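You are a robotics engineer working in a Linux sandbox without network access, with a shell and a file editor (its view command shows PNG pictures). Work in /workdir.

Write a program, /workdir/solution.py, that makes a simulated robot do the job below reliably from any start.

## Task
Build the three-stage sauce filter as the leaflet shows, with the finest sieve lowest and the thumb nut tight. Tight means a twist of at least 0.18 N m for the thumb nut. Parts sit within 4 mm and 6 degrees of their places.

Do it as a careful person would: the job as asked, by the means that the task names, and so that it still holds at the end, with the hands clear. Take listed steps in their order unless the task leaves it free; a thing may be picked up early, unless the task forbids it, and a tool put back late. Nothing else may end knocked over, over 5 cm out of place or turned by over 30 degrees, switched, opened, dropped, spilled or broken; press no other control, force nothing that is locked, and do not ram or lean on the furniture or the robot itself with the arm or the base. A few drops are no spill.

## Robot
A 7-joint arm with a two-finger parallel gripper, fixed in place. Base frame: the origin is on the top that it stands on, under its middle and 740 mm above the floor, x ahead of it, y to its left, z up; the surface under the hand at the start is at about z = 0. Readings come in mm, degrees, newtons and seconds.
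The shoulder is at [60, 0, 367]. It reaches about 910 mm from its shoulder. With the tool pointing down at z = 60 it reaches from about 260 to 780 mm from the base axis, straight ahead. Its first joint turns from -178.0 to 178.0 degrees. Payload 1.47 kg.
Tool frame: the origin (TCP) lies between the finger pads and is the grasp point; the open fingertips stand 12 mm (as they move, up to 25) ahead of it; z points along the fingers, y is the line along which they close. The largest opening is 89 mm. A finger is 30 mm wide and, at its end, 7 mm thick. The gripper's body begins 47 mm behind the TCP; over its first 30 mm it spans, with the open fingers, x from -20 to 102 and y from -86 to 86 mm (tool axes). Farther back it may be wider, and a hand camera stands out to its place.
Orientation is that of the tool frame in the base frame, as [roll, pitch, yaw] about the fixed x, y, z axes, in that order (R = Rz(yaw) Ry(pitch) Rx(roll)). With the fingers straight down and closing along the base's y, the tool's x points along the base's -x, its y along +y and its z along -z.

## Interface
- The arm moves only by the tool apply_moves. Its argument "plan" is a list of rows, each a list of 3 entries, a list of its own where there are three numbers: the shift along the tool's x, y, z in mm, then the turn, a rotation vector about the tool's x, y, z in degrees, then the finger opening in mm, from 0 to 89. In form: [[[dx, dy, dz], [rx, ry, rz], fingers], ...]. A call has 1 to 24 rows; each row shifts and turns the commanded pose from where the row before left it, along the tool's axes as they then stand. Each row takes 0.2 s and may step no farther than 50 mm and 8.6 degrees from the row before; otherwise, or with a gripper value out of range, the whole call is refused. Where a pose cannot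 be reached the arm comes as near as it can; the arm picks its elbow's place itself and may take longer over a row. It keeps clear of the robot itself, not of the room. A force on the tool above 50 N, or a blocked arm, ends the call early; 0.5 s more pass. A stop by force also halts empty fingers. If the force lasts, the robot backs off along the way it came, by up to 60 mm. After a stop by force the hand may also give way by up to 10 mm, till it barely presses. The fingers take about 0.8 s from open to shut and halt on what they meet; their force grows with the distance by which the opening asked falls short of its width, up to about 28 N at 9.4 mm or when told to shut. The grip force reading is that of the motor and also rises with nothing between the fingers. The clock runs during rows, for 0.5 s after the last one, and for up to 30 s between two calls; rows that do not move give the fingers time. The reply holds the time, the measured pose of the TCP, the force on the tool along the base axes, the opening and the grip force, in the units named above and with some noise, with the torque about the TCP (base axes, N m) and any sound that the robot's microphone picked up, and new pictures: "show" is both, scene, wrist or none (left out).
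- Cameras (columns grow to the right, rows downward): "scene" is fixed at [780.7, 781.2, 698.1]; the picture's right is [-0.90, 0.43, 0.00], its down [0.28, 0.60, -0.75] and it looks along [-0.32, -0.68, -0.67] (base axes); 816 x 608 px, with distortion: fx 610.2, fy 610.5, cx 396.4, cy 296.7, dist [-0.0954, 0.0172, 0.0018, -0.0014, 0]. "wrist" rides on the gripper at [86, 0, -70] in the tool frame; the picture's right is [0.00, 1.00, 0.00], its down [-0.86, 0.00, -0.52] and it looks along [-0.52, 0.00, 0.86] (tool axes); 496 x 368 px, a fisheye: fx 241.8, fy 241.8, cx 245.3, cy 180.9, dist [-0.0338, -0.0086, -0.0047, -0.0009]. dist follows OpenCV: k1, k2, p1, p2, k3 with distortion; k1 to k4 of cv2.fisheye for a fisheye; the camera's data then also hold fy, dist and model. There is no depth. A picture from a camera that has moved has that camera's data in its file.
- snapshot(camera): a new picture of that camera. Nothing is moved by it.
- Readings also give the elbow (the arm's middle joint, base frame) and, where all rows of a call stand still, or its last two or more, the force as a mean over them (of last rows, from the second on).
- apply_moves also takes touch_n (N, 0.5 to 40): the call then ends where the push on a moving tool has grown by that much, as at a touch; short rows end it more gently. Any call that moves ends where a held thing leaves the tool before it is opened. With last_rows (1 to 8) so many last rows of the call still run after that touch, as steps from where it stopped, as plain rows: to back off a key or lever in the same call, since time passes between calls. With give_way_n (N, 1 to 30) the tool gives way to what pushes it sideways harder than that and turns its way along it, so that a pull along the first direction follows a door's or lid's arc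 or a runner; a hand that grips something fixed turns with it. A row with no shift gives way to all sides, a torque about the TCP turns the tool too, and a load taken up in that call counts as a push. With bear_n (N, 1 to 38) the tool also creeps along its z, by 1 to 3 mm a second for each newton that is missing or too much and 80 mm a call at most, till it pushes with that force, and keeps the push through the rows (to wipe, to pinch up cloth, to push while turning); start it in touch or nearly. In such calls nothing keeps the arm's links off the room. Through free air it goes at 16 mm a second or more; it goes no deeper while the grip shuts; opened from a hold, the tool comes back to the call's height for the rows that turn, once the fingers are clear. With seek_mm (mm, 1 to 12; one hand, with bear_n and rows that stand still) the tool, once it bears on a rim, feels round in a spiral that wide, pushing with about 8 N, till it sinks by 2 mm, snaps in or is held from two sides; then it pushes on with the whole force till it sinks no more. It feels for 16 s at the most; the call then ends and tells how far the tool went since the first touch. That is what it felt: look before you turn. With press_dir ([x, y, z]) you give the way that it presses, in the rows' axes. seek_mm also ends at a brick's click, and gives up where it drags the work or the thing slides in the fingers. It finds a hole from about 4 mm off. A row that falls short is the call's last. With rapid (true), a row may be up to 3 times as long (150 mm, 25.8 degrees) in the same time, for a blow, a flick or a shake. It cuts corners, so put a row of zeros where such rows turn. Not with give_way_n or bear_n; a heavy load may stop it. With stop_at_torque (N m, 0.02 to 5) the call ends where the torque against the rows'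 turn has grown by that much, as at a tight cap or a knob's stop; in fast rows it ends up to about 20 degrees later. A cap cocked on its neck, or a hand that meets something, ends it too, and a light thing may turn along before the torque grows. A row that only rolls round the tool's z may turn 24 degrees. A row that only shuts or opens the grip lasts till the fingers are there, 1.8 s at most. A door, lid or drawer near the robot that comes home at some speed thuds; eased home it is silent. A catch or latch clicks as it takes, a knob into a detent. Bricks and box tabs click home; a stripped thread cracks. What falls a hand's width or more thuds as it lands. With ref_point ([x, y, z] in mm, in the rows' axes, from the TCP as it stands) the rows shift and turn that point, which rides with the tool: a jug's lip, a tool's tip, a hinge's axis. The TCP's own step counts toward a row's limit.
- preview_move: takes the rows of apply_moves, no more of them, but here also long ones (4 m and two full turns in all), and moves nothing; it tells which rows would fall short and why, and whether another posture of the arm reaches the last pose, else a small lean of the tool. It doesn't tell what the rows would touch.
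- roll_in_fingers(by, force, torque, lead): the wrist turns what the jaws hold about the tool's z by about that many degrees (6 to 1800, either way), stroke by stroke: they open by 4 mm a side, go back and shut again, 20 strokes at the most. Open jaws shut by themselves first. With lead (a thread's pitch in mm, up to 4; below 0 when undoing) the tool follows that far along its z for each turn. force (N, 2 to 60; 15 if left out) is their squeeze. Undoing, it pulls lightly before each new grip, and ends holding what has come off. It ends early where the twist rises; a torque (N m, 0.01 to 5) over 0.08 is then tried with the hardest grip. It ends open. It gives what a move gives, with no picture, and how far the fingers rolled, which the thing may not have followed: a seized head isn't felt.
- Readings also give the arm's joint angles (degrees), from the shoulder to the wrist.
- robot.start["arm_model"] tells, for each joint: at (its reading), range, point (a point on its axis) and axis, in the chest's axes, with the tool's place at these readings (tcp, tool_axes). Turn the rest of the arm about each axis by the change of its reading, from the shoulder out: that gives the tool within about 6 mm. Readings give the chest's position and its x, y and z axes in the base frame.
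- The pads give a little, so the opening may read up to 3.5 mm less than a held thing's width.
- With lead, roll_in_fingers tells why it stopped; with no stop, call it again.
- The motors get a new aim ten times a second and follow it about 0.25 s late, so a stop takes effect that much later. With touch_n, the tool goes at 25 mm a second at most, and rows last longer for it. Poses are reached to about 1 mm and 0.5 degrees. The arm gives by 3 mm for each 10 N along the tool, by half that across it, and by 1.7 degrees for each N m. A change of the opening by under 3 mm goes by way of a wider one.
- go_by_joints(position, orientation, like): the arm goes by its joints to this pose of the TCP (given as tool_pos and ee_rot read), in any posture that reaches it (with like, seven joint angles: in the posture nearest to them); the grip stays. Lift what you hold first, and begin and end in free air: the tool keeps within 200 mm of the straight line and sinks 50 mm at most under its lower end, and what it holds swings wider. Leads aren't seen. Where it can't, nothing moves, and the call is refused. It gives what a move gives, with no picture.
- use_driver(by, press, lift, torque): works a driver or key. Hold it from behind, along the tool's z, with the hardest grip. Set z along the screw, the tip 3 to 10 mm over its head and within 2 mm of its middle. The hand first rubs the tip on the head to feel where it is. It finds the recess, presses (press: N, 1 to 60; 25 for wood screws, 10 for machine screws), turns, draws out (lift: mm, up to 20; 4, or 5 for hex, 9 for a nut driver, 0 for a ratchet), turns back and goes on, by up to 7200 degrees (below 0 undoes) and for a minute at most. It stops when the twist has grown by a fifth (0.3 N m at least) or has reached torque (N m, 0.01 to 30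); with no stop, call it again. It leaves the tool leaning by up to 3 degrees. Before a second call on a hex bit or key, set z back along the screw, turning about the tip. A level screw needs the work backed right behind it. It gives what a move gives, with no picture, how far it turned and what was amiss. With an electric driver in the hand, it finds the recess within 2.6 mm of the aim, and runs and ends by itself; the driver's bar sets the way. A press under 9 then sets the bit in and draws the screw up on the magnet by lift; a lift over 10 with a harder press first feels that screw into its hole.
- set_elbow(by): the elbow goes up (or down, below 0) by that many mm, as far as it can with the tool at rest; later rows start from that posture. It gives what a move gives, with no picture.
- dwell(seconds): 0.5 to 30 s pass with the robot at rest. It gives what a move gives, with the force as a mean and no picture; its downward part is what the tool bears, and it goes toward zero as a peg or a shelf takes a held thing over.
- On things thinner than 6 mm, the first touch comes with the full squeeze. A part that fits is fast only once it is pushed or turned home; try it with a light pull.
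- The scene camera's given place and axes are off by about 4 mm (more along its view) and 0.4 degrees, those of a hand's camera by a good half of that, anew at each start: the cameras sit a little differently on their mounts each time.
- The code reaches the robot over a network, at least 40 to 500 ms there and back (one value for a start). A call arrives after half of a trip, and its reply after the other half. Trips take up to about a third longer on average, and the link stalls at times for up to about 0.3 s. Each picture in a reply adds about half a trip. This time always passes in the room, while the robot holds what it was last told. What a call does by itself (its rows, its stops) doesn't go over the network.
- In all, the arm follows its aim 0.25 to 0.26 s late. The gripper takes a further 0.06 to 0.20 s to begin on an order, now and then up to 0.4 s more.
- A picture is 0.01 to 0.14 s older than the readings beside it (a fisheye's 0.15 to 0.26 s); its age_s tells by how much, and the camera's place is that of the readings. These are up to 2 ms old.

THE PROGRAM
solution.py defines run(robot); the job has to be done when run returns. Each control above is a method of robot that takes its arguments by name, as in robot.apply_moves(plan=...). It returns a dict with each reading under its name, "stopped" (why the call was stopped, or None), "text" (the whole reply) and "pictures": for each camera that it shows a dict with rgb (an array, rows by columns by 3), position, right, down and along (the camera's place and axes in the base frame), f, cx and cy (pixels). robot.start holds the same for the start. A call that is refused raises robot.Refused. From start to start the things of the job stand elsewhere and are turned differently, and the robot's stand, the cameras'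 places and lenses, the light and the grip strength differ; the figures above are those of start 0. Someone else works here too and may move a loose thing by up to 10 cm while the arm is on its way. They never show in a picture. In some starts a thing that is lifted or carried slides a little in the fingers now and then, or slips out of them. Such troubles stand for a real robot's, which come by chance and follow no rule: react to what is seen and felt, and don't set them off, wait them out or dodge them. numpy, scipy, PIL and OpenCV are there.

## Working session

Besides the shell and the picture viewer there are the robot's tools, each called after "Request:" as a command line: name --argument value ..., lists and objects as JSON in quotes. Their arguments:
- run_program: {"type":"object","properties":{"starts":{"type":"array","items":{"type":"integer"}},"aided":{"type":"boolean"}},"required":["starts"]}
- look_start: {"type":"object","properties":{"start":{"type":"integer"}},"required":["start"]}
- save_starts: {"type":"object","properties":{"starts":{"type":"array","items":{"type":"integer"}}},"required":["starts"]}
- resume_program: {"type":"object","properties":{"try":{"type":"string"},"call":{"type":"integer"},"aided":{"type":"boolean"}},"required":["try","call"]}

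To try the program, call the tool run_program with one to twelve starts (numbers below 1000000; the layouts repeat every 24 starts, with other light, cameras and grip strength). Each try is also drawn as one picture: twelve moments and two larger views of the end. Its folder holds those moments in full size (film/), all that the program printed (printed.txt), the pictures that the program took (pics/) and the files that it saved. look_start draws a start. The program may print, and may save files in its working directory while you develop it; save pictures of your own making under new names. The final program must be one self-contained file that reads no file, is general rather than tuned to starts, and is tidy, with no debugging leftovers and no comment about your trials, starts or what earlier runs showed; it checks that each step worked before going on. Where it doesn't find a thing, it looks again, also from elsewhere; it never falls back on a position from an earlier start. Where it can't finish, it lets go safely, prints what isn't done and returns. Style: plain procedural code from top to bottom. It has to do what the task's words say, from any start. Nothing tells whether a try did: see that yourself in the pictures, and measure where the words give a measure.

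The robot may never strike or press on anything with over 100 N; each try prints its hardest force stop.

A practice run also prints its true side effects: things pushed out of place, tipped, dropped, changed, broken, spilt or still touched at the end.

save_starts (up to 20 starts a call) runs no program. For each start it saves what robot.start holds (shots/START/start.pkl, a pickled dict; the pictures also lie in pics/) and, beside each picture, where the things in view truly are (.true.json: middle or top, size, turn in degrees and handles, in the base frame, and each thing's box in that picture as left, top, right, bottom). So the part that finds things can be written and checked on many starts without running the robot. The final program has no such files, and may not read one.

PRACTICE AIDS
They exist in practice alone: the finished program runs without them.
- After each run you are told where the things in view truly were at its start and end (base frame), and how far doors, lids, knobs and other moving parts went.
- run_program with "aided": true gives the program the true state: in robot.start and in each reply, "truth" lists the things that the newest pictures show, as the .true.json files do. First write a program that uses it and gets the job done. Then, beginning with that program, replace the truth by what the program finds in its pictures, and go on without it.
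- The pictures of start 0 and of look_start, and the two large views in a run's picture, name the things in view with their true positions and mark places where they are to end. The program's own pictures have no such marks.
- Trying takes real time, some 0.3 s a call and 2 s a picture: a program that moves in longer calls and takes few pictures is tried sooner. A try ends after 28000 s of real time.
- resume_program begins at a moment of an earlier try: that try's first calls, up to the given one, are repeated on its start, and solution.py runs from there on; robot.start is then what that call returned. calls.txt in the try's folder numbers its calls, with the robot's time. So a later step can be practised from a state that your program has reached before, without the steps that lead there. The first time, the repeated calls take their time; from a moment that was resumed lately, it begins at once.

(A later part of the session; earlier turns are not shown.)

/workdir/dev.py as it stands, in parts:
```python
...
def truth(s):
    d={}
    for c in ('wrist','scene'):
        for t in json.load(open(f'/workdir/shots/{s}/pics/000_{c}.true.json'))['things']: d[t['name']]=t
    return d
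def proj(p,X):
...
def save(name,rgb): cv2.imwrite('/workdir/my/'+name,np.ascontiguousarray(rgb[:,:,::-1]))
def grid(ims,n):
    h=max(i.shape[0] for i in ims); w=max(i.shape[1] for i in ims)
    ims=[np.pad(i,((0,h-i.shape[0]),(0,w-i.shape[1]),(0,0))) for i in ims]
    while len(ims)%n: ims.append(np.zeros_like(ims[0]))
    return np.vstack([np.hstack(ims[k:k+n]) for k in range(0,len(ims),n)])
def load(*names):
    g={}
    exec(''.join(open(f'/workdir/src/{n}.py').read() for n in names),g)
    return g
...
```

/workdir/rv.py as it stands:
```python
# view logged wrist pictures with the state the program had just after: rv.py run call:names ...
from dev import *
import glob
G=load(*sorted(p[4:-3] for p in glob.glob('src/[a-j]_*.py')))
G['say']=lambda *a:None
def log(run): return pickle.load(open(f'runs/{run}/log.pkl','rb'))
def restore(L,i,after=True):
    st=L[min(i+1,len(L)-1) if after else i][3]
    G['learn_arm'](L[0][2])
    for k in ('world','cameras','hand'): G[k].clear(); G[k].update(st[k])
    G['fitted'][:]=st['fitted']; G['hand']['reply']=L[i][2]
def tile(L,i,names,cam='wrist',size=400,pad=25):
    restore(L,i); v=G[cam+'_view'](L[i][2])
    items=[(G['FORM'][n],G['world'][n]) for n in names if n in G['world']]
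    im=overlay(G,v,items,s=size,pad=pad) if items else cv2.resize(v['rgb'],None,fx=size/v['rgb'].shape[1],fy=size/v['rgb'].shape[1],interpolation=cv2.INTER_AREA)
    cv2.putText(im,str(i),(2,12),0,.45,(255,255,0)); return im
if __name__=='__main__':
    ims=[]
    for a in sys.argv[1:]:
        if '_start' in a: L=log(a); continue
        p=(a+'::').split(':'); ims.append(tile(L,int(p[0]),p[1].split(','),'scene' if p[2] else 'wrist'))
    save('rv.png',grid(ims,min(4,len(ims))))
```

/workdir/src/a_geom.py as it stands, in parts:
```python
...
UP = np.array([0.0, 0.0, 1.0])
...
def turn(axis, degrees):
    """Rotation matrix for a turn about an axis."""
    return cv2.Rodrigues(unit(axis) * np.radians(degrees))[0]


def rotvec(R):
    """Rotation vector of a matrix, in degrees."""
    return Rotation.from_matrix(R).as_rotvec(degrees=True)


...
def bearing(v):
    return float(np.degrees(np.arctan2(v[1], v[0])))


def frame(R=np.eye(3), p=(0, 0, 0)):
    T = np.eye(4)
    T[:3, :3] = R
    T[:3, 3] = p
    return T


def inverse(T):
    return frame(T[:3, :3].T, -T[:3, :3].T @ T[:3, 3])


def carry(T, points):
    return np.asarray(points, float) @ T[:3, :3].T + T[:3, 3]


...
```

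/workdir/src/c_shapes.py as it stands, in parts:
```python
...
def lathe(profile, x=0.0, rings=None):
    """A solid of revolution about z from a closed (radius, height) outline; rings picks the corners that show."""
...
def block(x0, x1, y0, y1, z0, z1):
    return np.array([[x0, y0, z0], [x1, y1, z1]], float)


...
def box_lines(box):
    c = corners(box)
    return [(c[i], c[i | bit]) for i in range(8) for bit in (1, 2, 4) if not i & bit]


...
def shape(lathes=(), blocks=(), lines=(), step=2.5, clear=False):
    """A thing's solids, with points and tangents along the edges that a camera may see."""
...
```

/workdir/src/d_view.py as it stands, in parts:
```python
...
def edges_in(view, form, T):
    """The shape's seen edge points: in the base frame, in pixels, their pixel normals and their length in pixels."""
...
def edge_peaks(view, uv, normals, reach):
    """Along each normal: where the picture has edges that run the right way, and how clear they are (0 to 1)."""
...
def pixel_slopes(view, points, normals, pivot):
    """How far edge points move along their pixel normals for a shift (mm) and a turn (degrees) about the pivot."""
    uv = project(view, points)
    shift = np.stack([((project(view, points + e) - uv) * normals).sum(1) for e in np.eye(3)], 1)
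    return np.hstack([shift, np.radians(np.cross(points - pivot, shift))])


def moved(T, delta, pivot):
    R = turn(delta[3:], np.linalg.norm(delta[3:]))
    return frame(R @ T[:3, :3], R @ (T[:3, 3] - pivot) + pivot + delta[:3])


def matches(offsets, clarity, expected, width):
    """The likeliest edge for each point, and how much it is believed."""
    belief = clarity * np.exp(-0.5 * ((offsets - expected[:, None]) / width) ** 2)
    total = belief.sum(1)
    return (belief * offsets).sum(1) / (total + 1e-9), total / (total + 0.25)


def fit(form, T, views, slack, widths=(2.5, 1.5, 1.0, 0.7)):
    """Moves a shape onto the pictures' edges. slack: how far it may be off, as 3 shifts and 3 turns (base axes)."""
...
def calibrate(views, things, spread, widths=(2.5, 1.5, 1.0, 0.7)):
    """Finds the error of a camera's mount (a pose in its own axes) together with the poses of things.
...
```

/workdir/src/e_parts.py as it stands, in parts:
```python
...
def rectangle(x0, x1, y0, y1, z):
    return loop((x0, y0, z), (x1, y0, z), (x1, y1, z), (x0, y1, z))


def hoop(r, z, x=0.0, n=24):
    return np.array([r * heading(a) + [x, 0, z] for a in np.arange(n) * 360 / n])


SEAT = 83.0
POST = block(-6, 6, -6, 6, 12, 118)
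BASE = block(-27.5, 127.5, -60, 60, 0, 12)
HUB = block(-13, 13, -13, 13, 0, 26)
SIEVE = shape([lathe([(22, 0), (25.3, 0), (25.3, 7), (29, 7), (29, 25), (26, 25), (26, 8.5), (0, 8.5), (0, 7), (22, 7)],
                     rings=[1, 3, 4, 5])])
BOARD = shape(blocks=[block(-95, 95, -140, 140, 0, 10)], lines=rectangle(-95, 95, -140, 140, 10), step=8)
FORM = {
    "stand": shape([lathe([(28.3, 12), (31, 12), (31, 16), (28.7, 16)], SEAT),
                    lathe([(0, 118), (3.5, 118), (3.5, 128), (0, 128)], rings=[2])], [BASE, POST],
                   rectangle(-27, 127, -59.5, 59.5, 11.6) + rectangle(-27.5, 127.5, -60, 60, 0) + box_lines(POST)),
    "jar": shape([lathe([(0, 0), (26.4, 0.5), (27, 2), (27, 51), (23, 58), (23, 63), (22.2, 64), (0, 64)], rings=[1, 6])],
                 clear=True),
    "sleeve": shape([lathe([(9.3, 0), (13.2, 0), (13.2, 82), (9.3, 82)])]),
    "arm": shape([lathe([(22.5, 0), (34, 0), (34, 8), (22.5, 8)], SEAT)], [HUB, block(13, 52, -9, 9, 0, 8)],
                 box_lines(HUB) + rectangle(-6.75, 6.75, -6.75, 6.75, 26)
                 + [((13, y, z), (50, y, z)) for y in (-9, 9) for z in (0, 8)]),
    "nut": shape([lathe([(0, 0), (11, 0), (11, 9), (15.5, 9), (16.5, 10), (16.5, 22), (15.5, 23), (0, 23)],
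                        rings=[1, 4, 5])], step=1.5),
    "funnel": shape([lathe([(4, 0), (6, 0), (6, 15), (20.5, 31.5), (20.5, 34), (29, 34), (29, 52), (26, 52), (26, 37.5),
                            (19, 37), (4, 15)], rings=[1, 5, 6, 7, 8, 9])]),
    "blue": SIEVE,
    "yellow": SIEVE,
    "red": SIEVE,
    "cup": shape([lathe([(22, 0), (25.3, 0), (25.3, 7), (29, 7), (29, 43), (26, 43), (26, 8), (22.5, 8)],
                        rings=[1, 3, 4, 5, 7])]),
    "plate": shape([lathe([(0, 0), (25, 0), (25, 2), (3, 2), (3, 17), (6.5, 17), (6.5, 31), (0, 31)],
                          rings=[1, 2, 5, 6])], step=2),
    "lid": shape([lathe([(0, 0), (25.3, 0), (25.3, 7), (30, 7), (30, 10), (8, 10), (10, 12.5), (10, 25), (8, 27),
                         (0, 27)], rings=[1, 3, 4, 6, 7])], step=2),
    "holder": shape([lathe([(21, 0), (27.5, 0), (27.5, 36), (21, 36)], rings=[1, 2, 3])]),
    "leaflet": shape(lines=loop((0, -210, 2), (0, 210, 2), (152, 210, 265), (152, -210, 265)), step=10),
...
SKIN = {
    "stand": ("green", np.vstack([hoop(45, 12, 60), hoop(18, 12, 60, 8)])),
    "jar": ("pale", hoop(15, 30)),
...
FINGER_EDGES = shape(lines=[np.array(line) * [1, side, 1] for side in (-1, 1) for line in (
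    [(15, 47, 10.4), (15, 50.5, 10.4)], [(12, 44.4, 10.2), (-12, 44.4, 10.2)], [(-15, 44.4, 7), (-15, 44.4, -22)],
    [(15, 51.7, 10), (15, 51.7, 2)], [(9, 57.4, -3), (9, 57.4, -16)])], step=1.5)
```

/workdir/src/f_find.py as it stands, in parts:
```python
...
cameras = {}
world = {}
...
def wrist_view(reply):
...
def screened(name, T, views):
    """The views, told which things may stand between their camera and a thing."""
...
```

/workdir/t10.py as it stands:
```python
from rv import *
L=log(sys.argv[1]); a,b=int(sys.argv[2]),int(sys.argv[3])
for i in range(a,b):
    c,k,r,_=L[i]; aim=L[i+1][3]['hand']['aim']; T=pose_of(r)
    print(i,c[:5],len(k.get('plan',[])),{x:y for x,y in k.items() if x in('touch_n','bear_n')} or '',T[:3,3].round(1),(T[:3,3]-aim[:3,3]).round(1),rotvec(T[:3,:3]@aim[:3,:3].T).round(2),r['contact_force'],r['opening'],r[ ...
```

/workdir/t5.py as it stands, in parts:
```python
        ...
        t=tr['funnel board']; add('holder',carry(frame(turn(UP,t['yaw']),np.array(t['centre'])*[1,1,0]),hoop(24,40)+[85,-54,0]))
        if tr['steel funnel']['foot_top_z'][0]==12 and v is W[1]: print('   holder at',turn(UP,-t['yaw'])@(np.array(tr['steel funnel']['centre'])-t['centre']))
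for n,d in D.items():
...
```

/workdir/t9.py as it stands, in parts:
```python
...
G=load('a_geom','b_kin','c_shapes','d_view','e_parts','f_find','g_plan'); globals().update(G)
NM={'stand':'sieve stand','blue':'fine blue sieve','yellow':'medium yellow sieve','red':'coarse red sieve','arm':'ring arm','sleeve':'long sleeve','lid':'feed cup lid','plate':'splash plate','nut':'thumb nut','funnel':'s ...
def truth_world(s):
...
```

```bash
cd /workdir; f(){ cut -c1-200 | sed 's/; the commanded pose.*got//; s/; the commanded pose is now the measured one//; s/the force on the tool changed by as much as was asked/touch/' | grep "^#" | grep -v "hover\| plan \|track\|close"; }; sed -n '/pushed blue 5.64/,/check red/p' runs/010_start3/printed.txt | f;  echo; sed -n '/plan funnel/,/check red/p' runs/010_start0/printed.txt | f
```

```text
#115 t333 pushed blue 5.64 [0.4, 0.2, 5.6] tilt 0.1@81 yaw -119.8
#116  ! stopped in row 2: it sank and bears again, or is held from two sides [] [0.1, -0.3, 0.8]
#116 t340 sought blue 5.64 [5.6, 8.3, -3.6] tilt 0.5@-167 yaw -119.7
#120 t346 check blue 0.55 [3.5, 3.7, -1.6] tilt 1.6@37 yaw 0.0
#131 t368 grip yellow 0.44 [-1.5, -0.1, -0.7] tilt 0.9@-9 yaw -0.0
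#131 t368 mate blue 0.39 [424.0, 151.8, 112.3] tilt 0.1@145 yaw 138.7
#132 t370 grip yellow 0.46 [-0.4, 0.1, -0.3] tilt 0.3@-66 yaw 0.0
#132 t370 mate blue 0.34 [423.3, 151.3, 112.3] tilt 0.1@136 yaw 138.7
#133 t373 pushed yellow -0.48 [-0.6, 0.5, -0.5] tilt 0.2@78 yaw -120.0
#136 t378 check yellow 0.59 [-0.3, -1.1, -1.0] tilt 1.0@27 yaw 0.0
#146 t397 grip red 0.40 [-1.4, -1.2, 0.0] tilt 0.2@-22 yaw 0.0
#146 t397 mate yellow 0.50 [424.1, 151.8, 130.0] tilt 0.0@144 yaw 138.7
#147 t399 grip red 0.36 [-0.2, -0.1, -0.2] tilt 0.0@-54 yaw 0.0
#147 t399 mate yellow 0.46 [423.6, 150.9, 129.9] tilt 0.0@139 yaw 138.7
#148  ! stopped in row 9: touch [] [-0.7, 0.7, 1.1]
#148 t402 pushed red -0.61 [0.2, -0.2, -0.6] tilt 0.1@154 yaw -150.1
#151 t407 check red 0.56 [-0.5, -0.7, -2.1] tilt 2.0@11 yaw 0.0

#102 t249 grip funnel 0.54 [-0.7, 0.3, -0.1] tilt 0.4@-38 yaw 0.0
#102 t249 mate arm 0.54 [537.1, 128.6, 94.0] tilt 0.1@159 yaw 133.9
#103 t250 grip funnel 0.52 [-0.0, 0.1, 0.0] tilt 0.2@-75 yaw 0.0
#103 t250 mate arm 0.54 [537.0, 128.1, 93.7] tilt 0.2@157 yaw 133.9
#104  ! stopped in row 15: touch [] [0.9, 0.1, 0.6]
#104 t255 pushed funnel 0.27 [0.2, -1.2, 0.3] tilt 0.1@99 yaw -149.9
#107 t258 check funnel 0.63 [-0.4, -0.7, -0.2] tilt 0.6@-5 yaw 0.0
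#117 t274 grip blue 0.44 [-1.4, 0.0, -0.0] tilt 0.2@-44 yaw 0.0
#117 t274 mate funnel 0.45 [479.7, 188.3, 67.4] tilt 0.1@74 yaw 134.0
#118 t276 grip blue 0.46 [-0.4, -0.0, -0.2] tilt 0.5@-9 yaw -0.0
#118 t276 mate funnel 0.25 [478.6, 187.8, 67.4] tilt 0.1@83 yaw 134.0
#119  ! stopped in row 9: touch [] [0.8, 0.3, 1.2]
#119 t279 pushed blue -0.68 [-0.3, 1.0, -0.7] tilt 0.2@108 yaw -119.7
#122 t283 check blue 0.53 [-1.0, 0.4, -2.1] tilt 1.9@-25 yaw 0.1
#133 t300 grip yellow 0.52 [-0.7, 0.1, -0.8] tilt 0.4@-26 yaw 0.0
#133 t300 mate blue 0.36 [480.0, 187.6, 112.2] tilt 0.0@139 yaw 134.0
#134 t301 grip yellow 0.55 [-0.2, -0.2, -0.6] tilt 0.1@141 yaw -0.0
#134 t301 mate blue 0.28 [479.5, 187.4, 112.2] tilt 0.0@139 yaw 134.0
#135  ! stopped in row 9: touch [] [0.1, 0.0, -0.5]
#135 t304 pushed yellow -0.75 [-1.3, -0.5, -0.8] tilt 0.2@104 yaw -105.0
#138 t308 check yellow 0.64 [-0.8, -0.7, -1.0] tilt 1.3@0 yaw 0.0
#144  ! stopped in row 9: touch [] [-0.5, -0.4, 0.5]
#144 t319 blocked red 0.00 [255.3, 146.6, 40.5] tilt 170.0@-120 yaw 59.6
#147 t323    search red 0.65 [205.6, 187.0, -1.5] tilt 0.6@63 yaw -0.1
#157 t339 grip red 0.42 [-0.9, -0.6, 0.1] tilt 1.2@34 yaw -0.0
#157 t339 mate yellow 0.44 [480.5, 187.4, 130.0] tilt 0.0@125 yaw 134.0
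#158 t340 grip red 0.39 [0.2, 0.1, -0.4] tilt 0.8@-141 yaw 0.0
#158 t340 mate yellow 0.36 [480.8, 187.4, 130.0] tilt 0.0@142 yaw 134.0
#159 t343 pushed red -0.33 [1.2, -0.6, -0.3] tilt 0.1@155 yaw -150.3
#162 t347 check red 0.58 [1.0, -1.2, -1.9] tilt 1.9@-20 yaw 0.0
```

```bash
cd /workdir; sed -n '/check yellow/,/grip red/p' runs/010_start0/printed.txt | cut -c1-150; python t10.py 010_start0 139 148; python rv.py 010_start0 141:red 142:red 147:red 141::s 147::s 168:cup 171::s 171:cup
```

```text
#138 t308 check yellow 0.64 [-0.8, -0.7, -1.0] tilt 1.3@0 yaw 0.0
#138 t308 plan red 2.29 [255.1, 146.0, -2.6] tilt 0.0@-9 yaw 0.0
#141 t313 track red 0.66 [253.8, 144.3, -0.3] tilt 0.0@87 yaw -0.2
#141 t313 hover red 3.06 [253.8, 144.3, -0.3] tilt 0.0@87 yaw -0.2
#142 t316 close red 0.26 [253.8, 144.3, -0.4] tilt 0.0@34 yaw -0.5
#144  ! stopped in row 9: the force on the tool changed by as much as was asked; the commanded pose now lies on the row's line, as far along as the to
#144 t319 blocked red 0.00 [255.3, 146.6, 40.5] tilt 170.0@-120 yaw 59.6
#145 t320 plan red 2.29 [253.8, 144.3, -0.4] tilt 0.0@-146 yaw -0.5
#147 t323 track red 0.01 [253.2, 146.8, 4.3] tilt 10.3@-60 yaw -0.3
#147 t323    search red 0.65 [205.6, 187.0, -1.5] tilt 0.6@63 yaw -0.1
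#147 t323 hover red 64.45 [205.6, 187.0, -1.5] tilt 0.6@63 yaw -0.1
#147 t323 plan red 2.25 [205.7, 187.2, -1.5] tilt 0.0@-117 yaw -0.1
#149 t326 track red 0.59 [205.9, 187.4, -0.5] tilt 0.0@66 yaw -0.3
#149 t326 hover red 1.04 [205.9, 187.4, -0.5] tilt 0.0@66 yaw -0.3
#150 t328 close red 0.61 [205.9, 187.1, -1.0] tilt 0.0@122 yaw -0.7
#157 t339 grip red 0.42 [-0.9, -0.6, 0.1] tilt 1.2@34 yaw -0.0
139 go_by 0  [390.4 195.6 223.9] [ 0.1  0.3 -0.1] [0.05 0.02 0.12] [-0.2, -0.6, 0.2] 88.9 310.0
140 go_by 0  [256.7 149.  120.8] [-0.2 -0.1  0.3] [ 0.04 -0.14  0.11] [0.2, -1.5, -0.1] 88.9 311.9
141 apply 1  [257.  149.4 120.7] [0.1 0.3 0.2] [ 0.04 -0.14  0.11] [-1.0, 0.1, 0.3] 78.0 313.1
142 apply 3  [255.5 147.9  73.6] [-0.1  0.4  0.9] [ 0.   -0.   -0.15] [0.0, -0.1, 0.7] 77.6 315.5
143 apply 1  [255.5 147.9  69.8] [-0.1  0.5  1.1] [ 0.   -0.    0.13] [-0.7, 0.1, -0.6] 77.6 316.4
144 apply 9 {'touch_n': 4} [255.3 146.6  40.5] [0. 0. 0.] [0. 0. 0.] [-0.5, -0.4, 0.5] 77.6 318.7
145 apply 3  [253.5 147.8 123.1] [-2.1  0.4  0.4] [ 0.09 -0.05  0.23] [0.6, 0.5, -0.5] 78.1 320.1
146 go_by 0  [254.8 147.4 122.9] [ 0.1 -0.4  0.2] [-0.    0.   -0.07] [0.0, 0.5, -0.1] 77.6 322.1
147 apply 1  [254.8 147.5 122.8] [ 0.1 -0.3  0.1] [-0.    0.   -0.17] [0.1, -0.3, -0.2] 77.6 322.9Traceback (most recent call last):
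  File "/workdir/rv.py", line 21, in <module>
    p=(a+'::').split(':'); ims.append(tile(L,int(p[0]),p[1].split(','),'scene' if p[2] else 'wrist'))
                                      ~~~~^^^^^^^^^^^^^^^^^^^^^^^^^^^^^^^^^^^^^^^^^^^^^^^^^^^^^^^^^^
  File "/workdir/rv.py", line 13, in tile
    restore(L,i); v=G[cam+'_view'](L[i][2])
                    ~~~~~~~~~~~~~~^^^^^^^^^
  File "<string>", line 590, in wrist_view
KeyError: 'wrist'
```

View /workdir/my/rv.png

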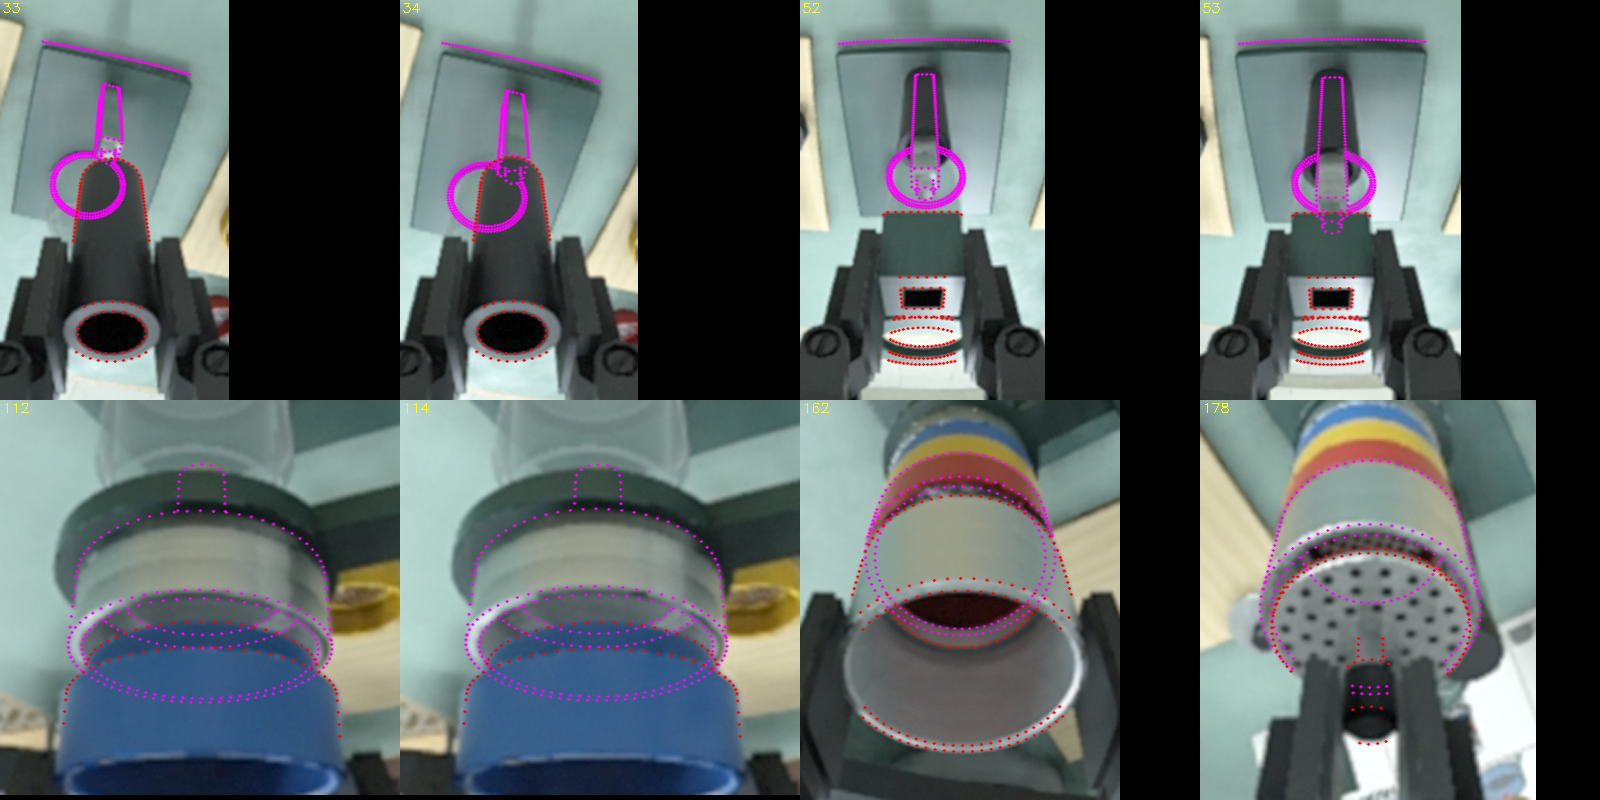

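```bash
cd /workdir; python - <<'E'
p='src/e_parts.py'; s=open(p).read()
s=s.replace('POST = block(-6, 6, -6, 6, 12, 118)\nBASE = block(-27.5, 127.5, -60, 60, 0, 12)','POST = block(-6, 6, -6, 6, 13, 119)\nBASE = block(-27.5, 127.5, -60, 60, 0, 13)')
s=s.replace('''lathe([(28.3, 12), (31, 12), (31, 16), (28.7, 16)], SEAT),
                    lathe([(0, 118), (3.5, 118), (3.5, 128), (0, 128)], rings=[2])], [BASE, POST],
                   rectangle(-27, 127, -59.5, 59.5, 11.6) + rectangle(-27.5, 127.5, -60, 60, 0) + box_lines(POST)),''',
'''lathe([(28.3, 13), (31, 13), (31, 17), (28.7, 17)], SEAT),
                    lathe([(0, 119), (3.5, 119), (3.5, 129), (0, 129)], rings=[2])], [BASE, POST],
                   rectangle(-27.2, 127.2, -59.7, 59.7, 13) + box_lines(POST)),''')
s=s.replace('hoop(45, 12, 60), hoop(18, 12, 60, 8)','hoop(45, 13, 60), hoop(18, 13, 60, 8)')
open(p,'w').write(s)
E
cat > t12.py <<'E'
# refine the mount of a run from all views of untouched loose things
from rv import *
globals().update({k:v for k,v in G.items() if k not in('__builtins__',)})
NM={'stand':'sieve stand','blue':'fine blue sieve','yellow':'medium yellow sieve','red':'coarse red sieve','arm':'ring arm','sleeve':'long sleeve','lid':'feed cup lid','plate':'splash plate','nut':'thumb nut','funnel':'steel funnel','cup':'feed cup','jar':'catch jar'}
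def tpose(n,t,T):
    p=FORM[n]['points']; R=turn(UP,bearing(T[:3,0])); c=np.array(t['centre']); T=frame(R,c-R@((p.max(0)+p.min(0))/2)); T[2,3]=t['foot_top_z'][0]; return T
def calib2(obs,things,views,spread,widths):
    """obs: list of (view, thing index)"""
    mount=inverse(views[0]['told'])@views[0]['T']
    slack=np.concatenate([spread]+[t[2] for t in things]); prior=np.diag(1/slack**2); gone=np.zeros(len(slack)); gone[:6]=[*mount[:3,3],*rotvec(mount[:3,:3])]
    for width in widths:
        H=prior.copy(); g=-prior@gone
        for view,i in obs:
            R,eye=view['T'][:3,:3],view['T'][:3,3]; form,T,_=things[i]
            seen,T=(view,T) if T is not None else (dict(view,free=view['lens'],screens=()),view['tool'])
            points,uv,normals,length=edges_in(seen,form,T)
            if not len(points): continue
            sl=np.hstack([-(pixel_slopes(view,points,normals,eye).reshape(-1,2,3)@R).reshape(-1,6),pixel_slopes(view,points,normals,T[:3,3])])
            off,cl=edge_peaks(seen,uv,normals,np.ceil(2.5*width+1)); tg,be=matches(off,cl,np.zeros(len(off)),width)
            w=sl.T*(np.minimum(length,3)/6*be/width**2); ix=np.r_[0:6,6*i+6:6*i+12]
            H[np.ix_(ix,ix)]+=w@sl; g[ix]+=w@tg
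        d=np.linalg.solve(H,g); gone+=d; mount=mount@moved(np.eye(4),d[:6],np.zeros(3))
        for v in views: v['T']=v['told']@mount
        for v,_ in obs: v['T']=v['told']@mount
        for i,t in enumerate(things):
            if t[1] is not None: t[1]=moved(t[1],d[6*i+6:6*i+12],t[1][:3,3])
    return mount
def gather(run,skip=()):
    L=log(run); tr=L[0][2]['truth']; tr={t['name']:t for t in (tr['things'] if isinstance(tr,dict) else tr)}
    i0=next(i for i,e in enumerate(L) if e[3] and 'jar' in e[3]['world'])
    restore(L,i0,False); w0=dict(world); m0=cameras['wrist']['mount']
    names=[n for n in NM if tr[NM[n]]['tilt']==0 and n not in skip]
    things=[[FORM[n],tpose(n,tr[NM[n]],w0[n]),[3,3,.05,.01,.01,3]] for n in names]; obs=[]; views=[]; gone=set()
    for i,e in enumerate(L[:-1]):
        if i==0: continue
        st=e[3]
        if st['hand']['part']: gone|={st['hand']['part'],'stand'}
        if 'wrist' not in e[2].get('pictures',{}) or st['hand']['part']: continue
        cameras['wrist']['mount']=m0; v=wrist_view(e[2]); v['i']=i; views.append(v)
        world.clear(); world.update(st['world'] if i>i0 else w0)
        for k,n in enumerate(names):
            if n not in gone and np.linalg.norm(things[k][1][:3,3]-v['T'][:3,3])<450: obs.append((screened(n,things[k][1],[v])[0],k))
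    return L,names,things,obs,views,m0
if __name__=='__main__':
  for run,skip in (('010_start3',('nut','jar')),('010_start0',('nut','jar','red'))):
    L,names,things,obs,views,m0=gather(run,skip)
    m=calib2(obs,things,views,[5,5,5,.4,.4,.4],(2,1.5,1,1,.7,.7,.7,.7,.7,.7))
    told=cameras['wrist']['told']
    for tag,mm in (('survey',m0),('parts',m)): print(run,tag,mm[:3,3],rotvec(mm[:3,:3]),'tcp shift',carry(told@mm@inverse(told@m),[[0,0,20],[0,0,120]]).ravel()-[0,0,20,0,0,120])
    fv=[v for v in views if L[v['i']][2]['opening']>88]
    mf=calibrate(fv,[[FINGER_EDGES,None,[1e-3]*6]],[3,3,3,.2,.2,.2],(2.5,1.5,1,.7,.7))
    print('fingers',mf[:3,3],rotvec(mf[:3,:3]),carry(told@mf@inverse(told@m),[[0,0,20],[0,0,120]]).ravel()-[0,0,20,0,0,120])
    pickle.dump(m,open(f'my/mount_{run}.pkl','wb'))
E
OMP_NUM_THREADS=1 python t12.py
```

```text
010_start3 survey [-0.65  2.    0.05] [ 0.03 -0.15  0.2 ] tcp shift [-0.36 -0.01  0.52  0.11 -0.4   0.52]
010_start3 parts [-1.14  1.39 -0.46] [-0.24  0.09  0.23] tcp shift [ 0. -0.  0. -0. -0.  0.]
fingers [-1.05  2.08 -0.19] [0.05 0.05 0.2 ] [-0.27  0.01  0.31  0.24 -0.09  0.31]
010_start0 survey [-3.87  3.96 -1.31] [0.07 0.12 0.05] tcp shift [-0.68  0.12  0.41 -0.42 -0.32  0.41]
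010_start0 parts [-4.59  3.28 -1.93] [-0.07  0.41  0.06] tcp shift [-0.  0.  0. -0.  0.  0.]
fingers [-3.98  3.82 -1.43] [0.   0.19 0.07] [-0.61  0.14  0.27 -0.48 -0.18  0.27]
```

```bash
cd /workdir; cat > t13.py <<'E'
from t12 import *
from collections import defaultdict
data=defaultdict(list)
for run,skip in (('010_start3',()),('010_start0',('red',))):
    L,names,things,obs,views,m0=gather(run,skip)
    m=pickle.load(open(f'my/mount_{run}.pkl','rb'))
    fv=[v for v in views if L[v['i']][2]['opening']>88]
    mf=calibrate(fv,[[FINGER_EDGES,None,[1e-3]*6]],[3,3,3,.2,.2,.2],(2.5,1.5,1,.7,.7))
    m=moved(m,np.r_[(mf[:3,3]-m[:3,3])/2,rotvec(mf[:3,:3]@m[:3,:3].T)/2],m[:3,3])
    for v,k in obs: v['T']=v['told']@m
    for k,n in enumerate(names):
        vs=[v for v,j in obs if j==k]; T=fit(FORM[n],things[k][1],vs,[3,3,.01,.01,.01,2],(2,1.5,1,.7,.7))
        data[n if n not in('red','yellow') else 'blue'].append((T,vs))
for n,inst in data.items():
    form=FORM[n]; keys={}; rows=[]
    for a,(T,vs) in enumerate(inst):
        for v in vs:
            P,uv,nr,ln=edges_in(v,form,T)
            if not len(P): continue
            sl=pixel_slopes(v,P,nr,T[:3,3]); p=carry(inverse(T),P); off,cl=edge_peaks(v,uv,nr,3)
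            for j in range(len(P)):
                q=p[j]; J={}
                for so in form['lathes']:
                    d=q-so['at']; r=np.hypot(d[0],d[1]); e=np.abs(so['profile']-[r,d[2]]).max(1); rad=T[:3,:3]@[d[0]/r,d[1]/r,0]
                    if e.min()<.01: J={('r',*so['profile'][e.argmin()].tolist()):sl[j,:3]@rad,('z',*so['profile'][e.argmin()].tolist()):sl[j,2]}; break
                    if np.abs(so['profile'][:,0]-r).min()<.01: J={('side',round(float(r),1)):sl[j,:3]@rad}; break
                if not J and n in('stand','arm'):
                    for ax in range(3):
                        if any(abs(q[ax]-c)<.005 for c in ((-27.2,127.2,-6,6,-13,13,-6.75,6.75),(-59.7,59.7,-6,6,-13,13,-6.75,6.75,-9,9),(13,119,0,8,26))[ax]):
                            J[('xyz'[ax],round(float(abs(q[ax])),2))]=sl[j,:3]@T[:3,ax]*(np.sign(q[ax]) if ax<2 else 1)
                J[('px',a)]=sl[j,0]; J[('py',a)]=sl[j,1]; J[('yaw',a)]=sl[j,5]
                for k in J: keys.setdefault(k,len(keys))
                rows.append((J,min(ln[j],3)/6,off[j],cl[j]))
    A=np.zeros((len(rows),len(keys)))
    for j,(J,*_) in enumerate(rows):
        for k,x in J.items(): A[j,keys[k]]=x
    w=np.array([r[1] for r in rows]); off=np.array([r[2] for r in rows]); cl=np.array([r[3] for r in rows]); d=np.zeros(len(keys))
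    for width in (1.5,1.2,1,.8,.7,.7,.7):
        tg,be=matches(off,cl,A@d,width); W=A.T*(w*be/width**2); H=W@A+np.eye(len(keys))/1.; d=np.linalg.solve(H,W@tg)
    sd=np.sqrt(np.diag(np.linalg.inv(H)))
    print(n,len(inst),'; '.join(f"{' '.join(map(str,k))}: {d[i]:+.2f}±{sd[i]:.2f}[{be[A[:,i]!=0].mean():.1f}]" for k,i in sorted(keys.items(),key=lambda x:str(x[0][1:])) if k[0] not in('px','py','yaw') and sd[i]<.6))
E
OMP_NUM_THREADS=1 python t13.py
```

```text
stand 2 x 127.2: +1.44±0.24[0.7]; z 13.0: +0.46±0.28[0.7]; x 27.2: -1.21±0.20[0.7]; r 28.3 13.0: -1.76±0.27[0.6]; r 28.7 17.0: +1.13±0.15[0.6]; z 28.7 17.0: +0.47±0.40[0.6]; r 3.5 129.0: -0.24±0.32[0.4]; side 3.5: +1.15±0.55[0.4]; r 31.0 13.0: +2.48±0.27[0.6]; r 31.0 17.0: -1.07±0.15[0.6]; z 31.0 17.0: +0.43±0.40[0.6]; y 59.7: +0.04±0.11[0.7]; x 6.0: -0.30±0.21[0.4]; y 6.0: -0.44±0.26[0.4]
blue 5 r 25.3 0.0: -0.06±0.22[0.7]; z 25.3 0.0: -0.04±0.27[0.7]; r 26.0 25.0: +0.01±0.03[0.6]; z 26.0 25.0: -0.92±0.06[0.6]; r 29.0 25.0: -0.41±0.03[0.5]; z 29.0 25.0: -1.07±0.06[0.5]; r 29.0 7.0: -0.24±0.07[0.5]; z 29.0 7.0: -0.31±0.14[0.5]; side 29.0: -0.30±0.06[0.5]
sleeve 2 r 13.2 0.0: +0.03±0.19[0.7]; z 13.2 0.0: +0.86±0.48[0.7]; r 13.2 82.0: -0.15±0.07[0.6]; z 13.2 82.0: -0.12±0.17[0.6]; side 13.2: -0.05±0.07[0.7]; r 9.3 82.0: -0.04±0.08[0.6]; z 9.3 82.0: +0.32±0.18[0.6]
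lid 1 r 10.0 12.5: -0.58±0.15[0.7]; z 10.0 12.5: +0.10±0.35[0.7]; r 10.0 25.0: -0.24±0.07[0.5]; z 10.0 25.0: +0.27±0.15[0.5]; side 10.0: -0.32±0.11[0.7]; r 30.0 10.0: -0.05±0.04[0.6]; z 30.0 10.0: -0.30±0.09[0.6]; r 30.0 7.0: -0.46±0.09[0.7]; z 30.0 7.0: +1.45±0.25[0.7]; side 30.0: -0.03±0.32[0.7]
plate 2 r 25.0 0.0: -1.08±0.11[0.6]; z 25.0 0.0: -0.20±0.17[0.6]; r 25.0 2.0: -0.22±0.05[0.5]; z 25.0 2.0: +0.44±0.09[0.5]; side 25.0: -0.40±0.26[0.6]; side 3.0: -0.32±0.17[0.3]; r 6.5 17.0: -0.42±0.19[0.6]; z 6.5 17.0: +0.13±0.29[0.6]; r 6.5 31.0: -0.57±0.11[0.4]; z 6.5 31.0: -0.74±0.15[0.4]; side 6.5: -0.38±0.08[0.7]
nut 2 r 11.0 0.0: +0.26±0.36[0.7]; z 11.0 0.0: -0.32±0.48[0.7]; r 16.5 10.0: -0.70±0.11[0.6]; z 16.5 10.0: -0.23±0.26[0.6]; r 16.5 22.0: -0.77±0.05[0.6]; z 16.5 22.0: +0.73±0.10[0.6]; side 16.5: -0.36±0.10[0.7]
funnel 2 r 19.0 37.0: +0.24±0.04[0.7]; z 19.0 37.0: -0.25±0.10[0.7]; r 26.0 37.5: +0.09±0.08[0.6]; z 26.0 37.5: +0.08±0.15[0.6]; r 26.0 52.0: +0.20±0.03[0.6]; z 26.0 52.0: -0.65±0.06[0.6]; r 29.0 34.0: +0.18±0.08[0.6]; z 29.0 34.0: +0.06±0.17[0.6]; r 29.0 52.0: -0.19±0.03[0.6]; z 29.0 52.0: -0.43±0.06[0.6]; side 29.0: -0.49±0.07[0.5]
cup 2 r 22.5 8.0: -0.31±0.22[0.5]; z 22.5 8.0: +1.60±0.45[0.5]; r 25.3 0.0: -0.78±0.49[0.4]; z 25.3 0.0: +0.30±0.43[0.4]; r 26.0 43.0: +0.14±0.05[0.7]; z 26.0 43.0: -0.23±0.09[0.7]; r 29.0 43.0: +0.08±0.05[0.5]; z 29.0 43.0: -0.18±0.09[0.5]; r 29.0 7.0: -0.12±0.13[0.6]; z 29.0 7.0: +1.12±0.21[0.6]; side 29.0: -0.05±0.09[0.5]
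jar 2 r 22.2 64.0: +0.62±0.07[0.5]; z 22.2 64.0: +0.53±0.27[0.5]; side 23.0: -0.29±0.29[0.3]; r 26.4 0.5: -0.07±0.09[0.5]; z 26.4 0.5: +0.21±0.43[0.5]; side 27.0: -0.46±0.12[0.6]
arm 1 z 0.0: +0.24±0.30[0.6]; x 13.0: -0.15±0.10[0.6]; y 13.0: -0.24±0.10[0.6]; r 22.5 0.0: -0.14±0.22[0.8]; z 22.5 0.0: +1.10±0.41[0.8]; r 22.5 8.0: +0.03±0.08[0.7]; z 22.5 8.0: -0.33±0.16[0.7]; z 26.0: -0.21±0.16[0.6]; r 34.0 0.0: +0.03±0.17[0.7]; z 34.0 0.0: +0.89±0.49[0.7]; r 34.0 8.0: -0.28±0.07[0.7]; z 34.0 8.0: -0.23±0.14[0.7]; side 34.0: -0.05±0.26[0.8]; y 6.75: -0.48±0.18[0.6]; x 6.75: -0.51±0.17[0.5]; z 8.0: -0.13±0.23[0.5]; y 9.0: -0.21±0.10[0.6]
```

```bash
cd /workdir; python - <<'E'
from dev import *
for n in ('thumb nut','long sleeve','steel funnel','catch jar','feed cup lid','splash plate','ring arm','feed cup','fine blue sieve','medium yellow sieve','coarse red sieve'):
    print(n,[(s,truth(s)[n]['tilt'],truth(s)[n]['centre'][2]) for s in range(24) if n in truth(s) and truth(s)[n]['tilt']>0])
P=pickle.load(open('runs/009_start21/pics.pkl','rb'))
ims=[]
for tag,p,r in P:
    if tag=='stand':
        uv=proj(p,np.array([400,87,13.])).astype(int); x,y=np.clip(uv-60,0,None)
        ims.append(cv2.resize((255*(p['rgb'][y:y+120,x:x+120]/255.)**.7).astype(np.uint8),None,fx=4,fy=4,interpolation=cv2.INTER_CUBIC))
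save('rv.png',grid(ims,3))
E
```

```text
thumb nut [(6, 63, 15.0), (8, 94, 17.0), (10, 63, 15.0), (11, 2, 12.0), (19, 64, 15.0), (21, 63, 15.0), (22, 63, 15.0)]
long sleeve [(4, 90, 13.0), (10, 73, 24.0), (11, 90, 26.0), (13, 73, 24.0), (16, 74, 24.0)]
steel funnel [(22, 4, 36.0)]
catch jar [(14, 16, 38.0)]
feed cup lid [(0, 16, 20.0), (7, 25, 22.0), (10, 20, 21.0), (15, 22, 21.0), (17, 17, 20.0)]
splash plate [(22, 18, 22.0), (23, 13, 20.0)]
ring arm [(2, 8, 22.0), (3, 7, 21.0), (4, 6, 19.0), (7, 10, 20.0), (8, 5, 18.0), (14, 6, 20.0), (16, 16, 20.0), (20, 10, 18.0)]
feed cup [(2, 3, 23.0), (7, 20, 28.0), (9, 15, 27.0), (10, 17, 28.0), (15, 15, 27.0), (17, 16, 27.0), (18, 18, 28.0)]
fine blue sieve []
medium yellow sieve [(14, 18, 19.0), (21, 3, 14.0)]
coarse red sieve [(17, 23, 21.0), (20, 22, 21.0)]
```

View /workdir/my/rv.png

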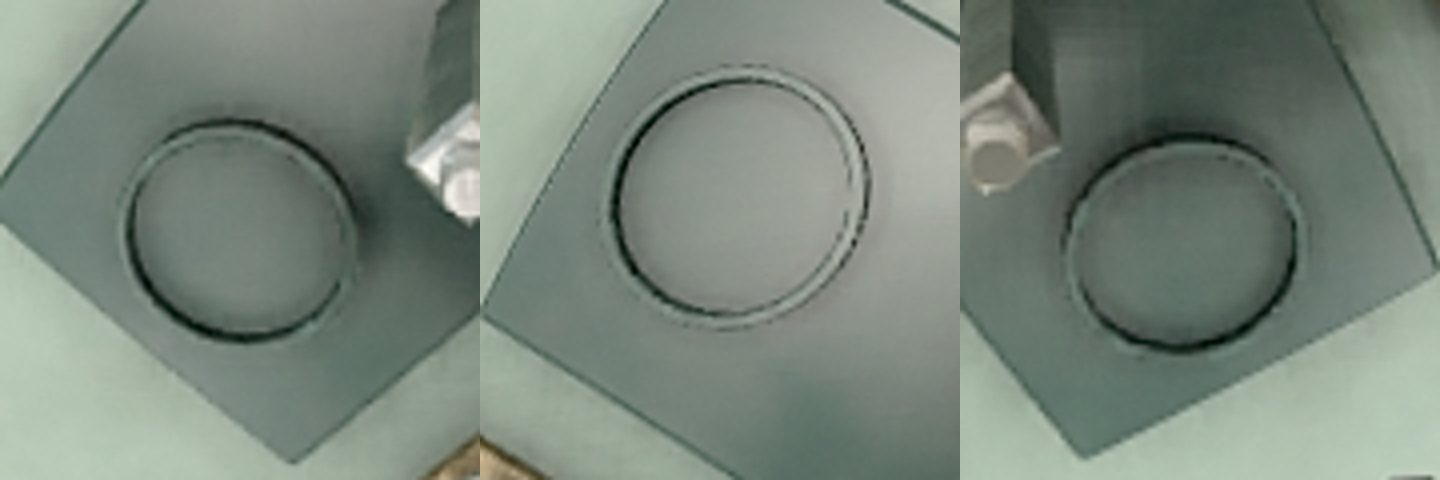

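```bash
cd /workdir; python - <<'E'
p='src/e_parts.py'; s=open(p).read()
a=s.index('SEAT = 83.0'); b=s.index('    "holder": shape(')
s=s[:a]+'''SEAT = 83.0
POST = block(-5.7, 5.7, -5.7, 5.7, 13, 119)
BASE = block(-26, 128.7, -59.7, 59.7, 0, 13)
HUB = block(-12.8, 12.8, -12.8, 12.8, 0, 25.8)
SIEVE = shape([lathe([(22, 0), (25.3, 0), (25.3, 6.8), (28.7, 6.8), (28.7, 24.2), (26, 24.2), (26, 8.5), (0, 8.5), (0, 7),
                      (22, 7)], rings=[1, 3, 4, 5])])
BOARD = shape(blocks=[block(-95, 95, -140, 140, 0, 10)], lines=rectangle(-95, 95, -140, 140, 10), step=8)
FORM = {
    "stand": shape([lathe([(28.5, 13), (31.5, 13), (31.5, 17), (28.5, 17)], SEAT),
                    lathe([(0, 119), (3.8, 119), (3.8, 129), (0, 129)], rings=[2])], [BASE, POST],
                   rectangle(*BASE[:, 0], *BASE[:, 1], 13) + box_lines(POST)),
    "jar": shape([lathe([(0, 0), (26.3, 0.5), (26.7, 2), (26.7, 51), (22.9, 58), (22.9, 63), (22.7, 64), (0, 64)],
                        rings=[1, 6])], clear=True),
    "sleeve": shape([lathe([(9.3, 0), (13.1, 0), (13.1, 82), (9.3, 82)])]),
    "arm": shape([lathe([(22.5, 0.4), (33.8, 0.4), (33.8, 7.8), (22.5, 7.8)], SEAT)], [HUB, block(12.8, 52, -8.8, 8.8, 0, 7.8)],
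                 box_lines(HUB) + rectangle(-6.3, 6.3, -6.3, 6.3, 25.8)
                 + [((12.8, y, z), (50, y, z)) for y in (-8.8, 8.8) for z in (0, 7.8)]),
    "nut": shape([lathe([(0, 0), (11.2, 0), (11.2, 9.3), (15.5, 9.3), (16, 9.8), (16, 22.5), (15.5, 23), (0, 23)],
                        rings=[1, 4, 5])], step=1.5),
    "funnel": shape([lathe([(4, 0), (6, 0), (6, 15), (20.5, 31.5), (20.5, 34), (28.8, 34), (28.8, 51.6), (26.2, 51.6),
                            (26.2, 37.5), (19.2, 36.8), (4, 15)], rings=[1, 5, 6, 7, 8, 9])]),
    "blue": SIEVE,
    "yellow": SIEVE,
    "red": SIEVE,
    "cup": shape([lathe([(22, 0), (25.1, 0), (25.1, 7.8), (29, 7.8), (29, 42.9), (26.1, 42.9), (26.1, 9), (22.2, 9)],
                        rings=[1, 3, 4, 5, 7])]),
    "plate": shape([lathe([(0, 0), (24.3, 0), (24.7, 2.4), (2.7, 2.4), (2.7, 17), (6.1, 17), (6.1, 30.4), (0, 30.4)],
                          rings=[1, 2, 5, 6])], step=2),
    "lid": shape([lathe([(0, 0), (25.3, 0), (25.3, 7.8), (29.7, 7.8), (29.9, 9.8), (8, 9.8), (9.6, 12.5), (9.7, 25.2),
                         (8, 27), (0, 27)], rings=[1, 3, 4, 6, 7])], step=2),
'''+s[b:]
open(p,'w').write(s)
E
sed -i 's/(-27.2,127.2,-6,6,-13,13,-6.75,6.75),(-59.7,59.7,-6,6,-13,13,-6.75,6.75,-9,9),(13,119,0,8,26)/(-26,128.7,-5.7,5.7,-12.8,12.8,-6.3,6.3),(-59.7,59.7,-5.7,5.7,-12.8,12.8,-6.3,6.3,-8.8,8.8),(13,119,0,7.8,25.8)/' t13.py
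OMP_NUM_THREADS=1 python t12.py; OMP_NUM_THREADS=1 python t13.py | grep "^stand\|^blue\|^funnel\|^nut"
```

```text
010_start3 survey [-0.65  2.    0.05] [ 0.03 -0.15  0.2 ] tcp shift [-0.4   0.05  0.31  0.12 -0.37  0.31]
010_start3 parts [-1.24  1.18 -0.29] [-0.27  0.11  0.23] tcp shift [-0. -0.  0. -0. -0.  0.]
fingers [-1.05  2.08 -0.19] [0.05 0.05 0.2 ] [-0.31  0.07  0.1   0.25 -0.05  0.1 ]
010_start0 survey [-3.87  3.96 -1.31] [0.07 0.12 0.05] tcp shift [-0.53  0.16  0.26 -0.29 -0.31  0.26]
010_start0 parts [-4.66  3.35 -1.73] [-0.06  0.43  0.06] tcp shift [-0.  0.  0. -0.  0.  0.]
fingers [-3.98  3.82 -1.43] [0.   0.19 0.07] [-0.45  0.17  0.11 -0.35 -0.17  0.11]
stand 2 x 128.7: +0.07±0.24[0.7]; z 13.0: +0.34±0.28[0.7]; x 26.0: -0.13±0.20[0.7]; r 28.5 13.0: -1.71±0.30[0.6]; r 28.5 17.0: +1.33±0.16[0.6]; z 28.5 17.0: +0.49±0.41[0.6]; r 3.8 129.0: -0.68±0.30[0.4]; side 3.8: +1.01±0.57[0.4]; r 31.5 13.0: +2.10±0.26[0.7]; r 31.5 17.0: -1.32±0.15[0.6]; z 31.5 17.0: -0.27±0.42[0.6]; x 5.7: -0.00±0.20[0.4]; y 5.7: -0.22±0.25[0.4]; y 59.7: +0.02±0.11[0.7]
blue 5 r 25.3 0.0: -0.05±0.20[0.7]; z 25.3 0.0: -0.09±0.26[0.7]; r 26.0 24.2: +0.03±0.03[0.6]; z 26.0 24.2: -0.21±0.06[0.6]; r 28.7 24.2: -0.35±0.03[0.5]; z 28.7 24.2: -0.79±0.06[0.5]; r 28.7 6.8: +0.08±0.07[0.5]; z 28.7 6.8: -0.17±0.14[0.5]; side 28.7: -0.02±0.07[0.5]
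nut 2 r 11.2 0.0: +0.16±0.32[0.7]; z 11.2 0.0: -0.26±0.45[0.7]; r 16.0 22.5: -0.29±0.05[0.6]; z 16.0 22.5: +0.22±0.10[0.6]; r 16.0 9.8: -0.19±0.11[0.6]; z 16.0 9.8: -0.09±0.28[0.6]; side 16.0: +0.14±0.10[0.7]
funnel 2 r 19.2 36.8: +0.06±0.04[0.7]; z 19.2 36.8: -0.15±0.10[0.7]; r 26.2 37.5: -0.12±0.08[0.6]; z 26.2 37.5: -0.02±0.15[0.6]; r 26.2 51.6: +0.06±0.03[0.6]; z 26.2 51.6: -0.53±0.06[0.6]; r 28.8 34.0: +0.39±0.08[0.6]; z 28.8 34.0: -0.01±0.17[0.6]; r 28.8 51.6: -0.01±0.03[0.6]; z 28.8 51.6: -0.32±0.06[0.6]; side 28.8: -0.26±0.07[0.5]
```

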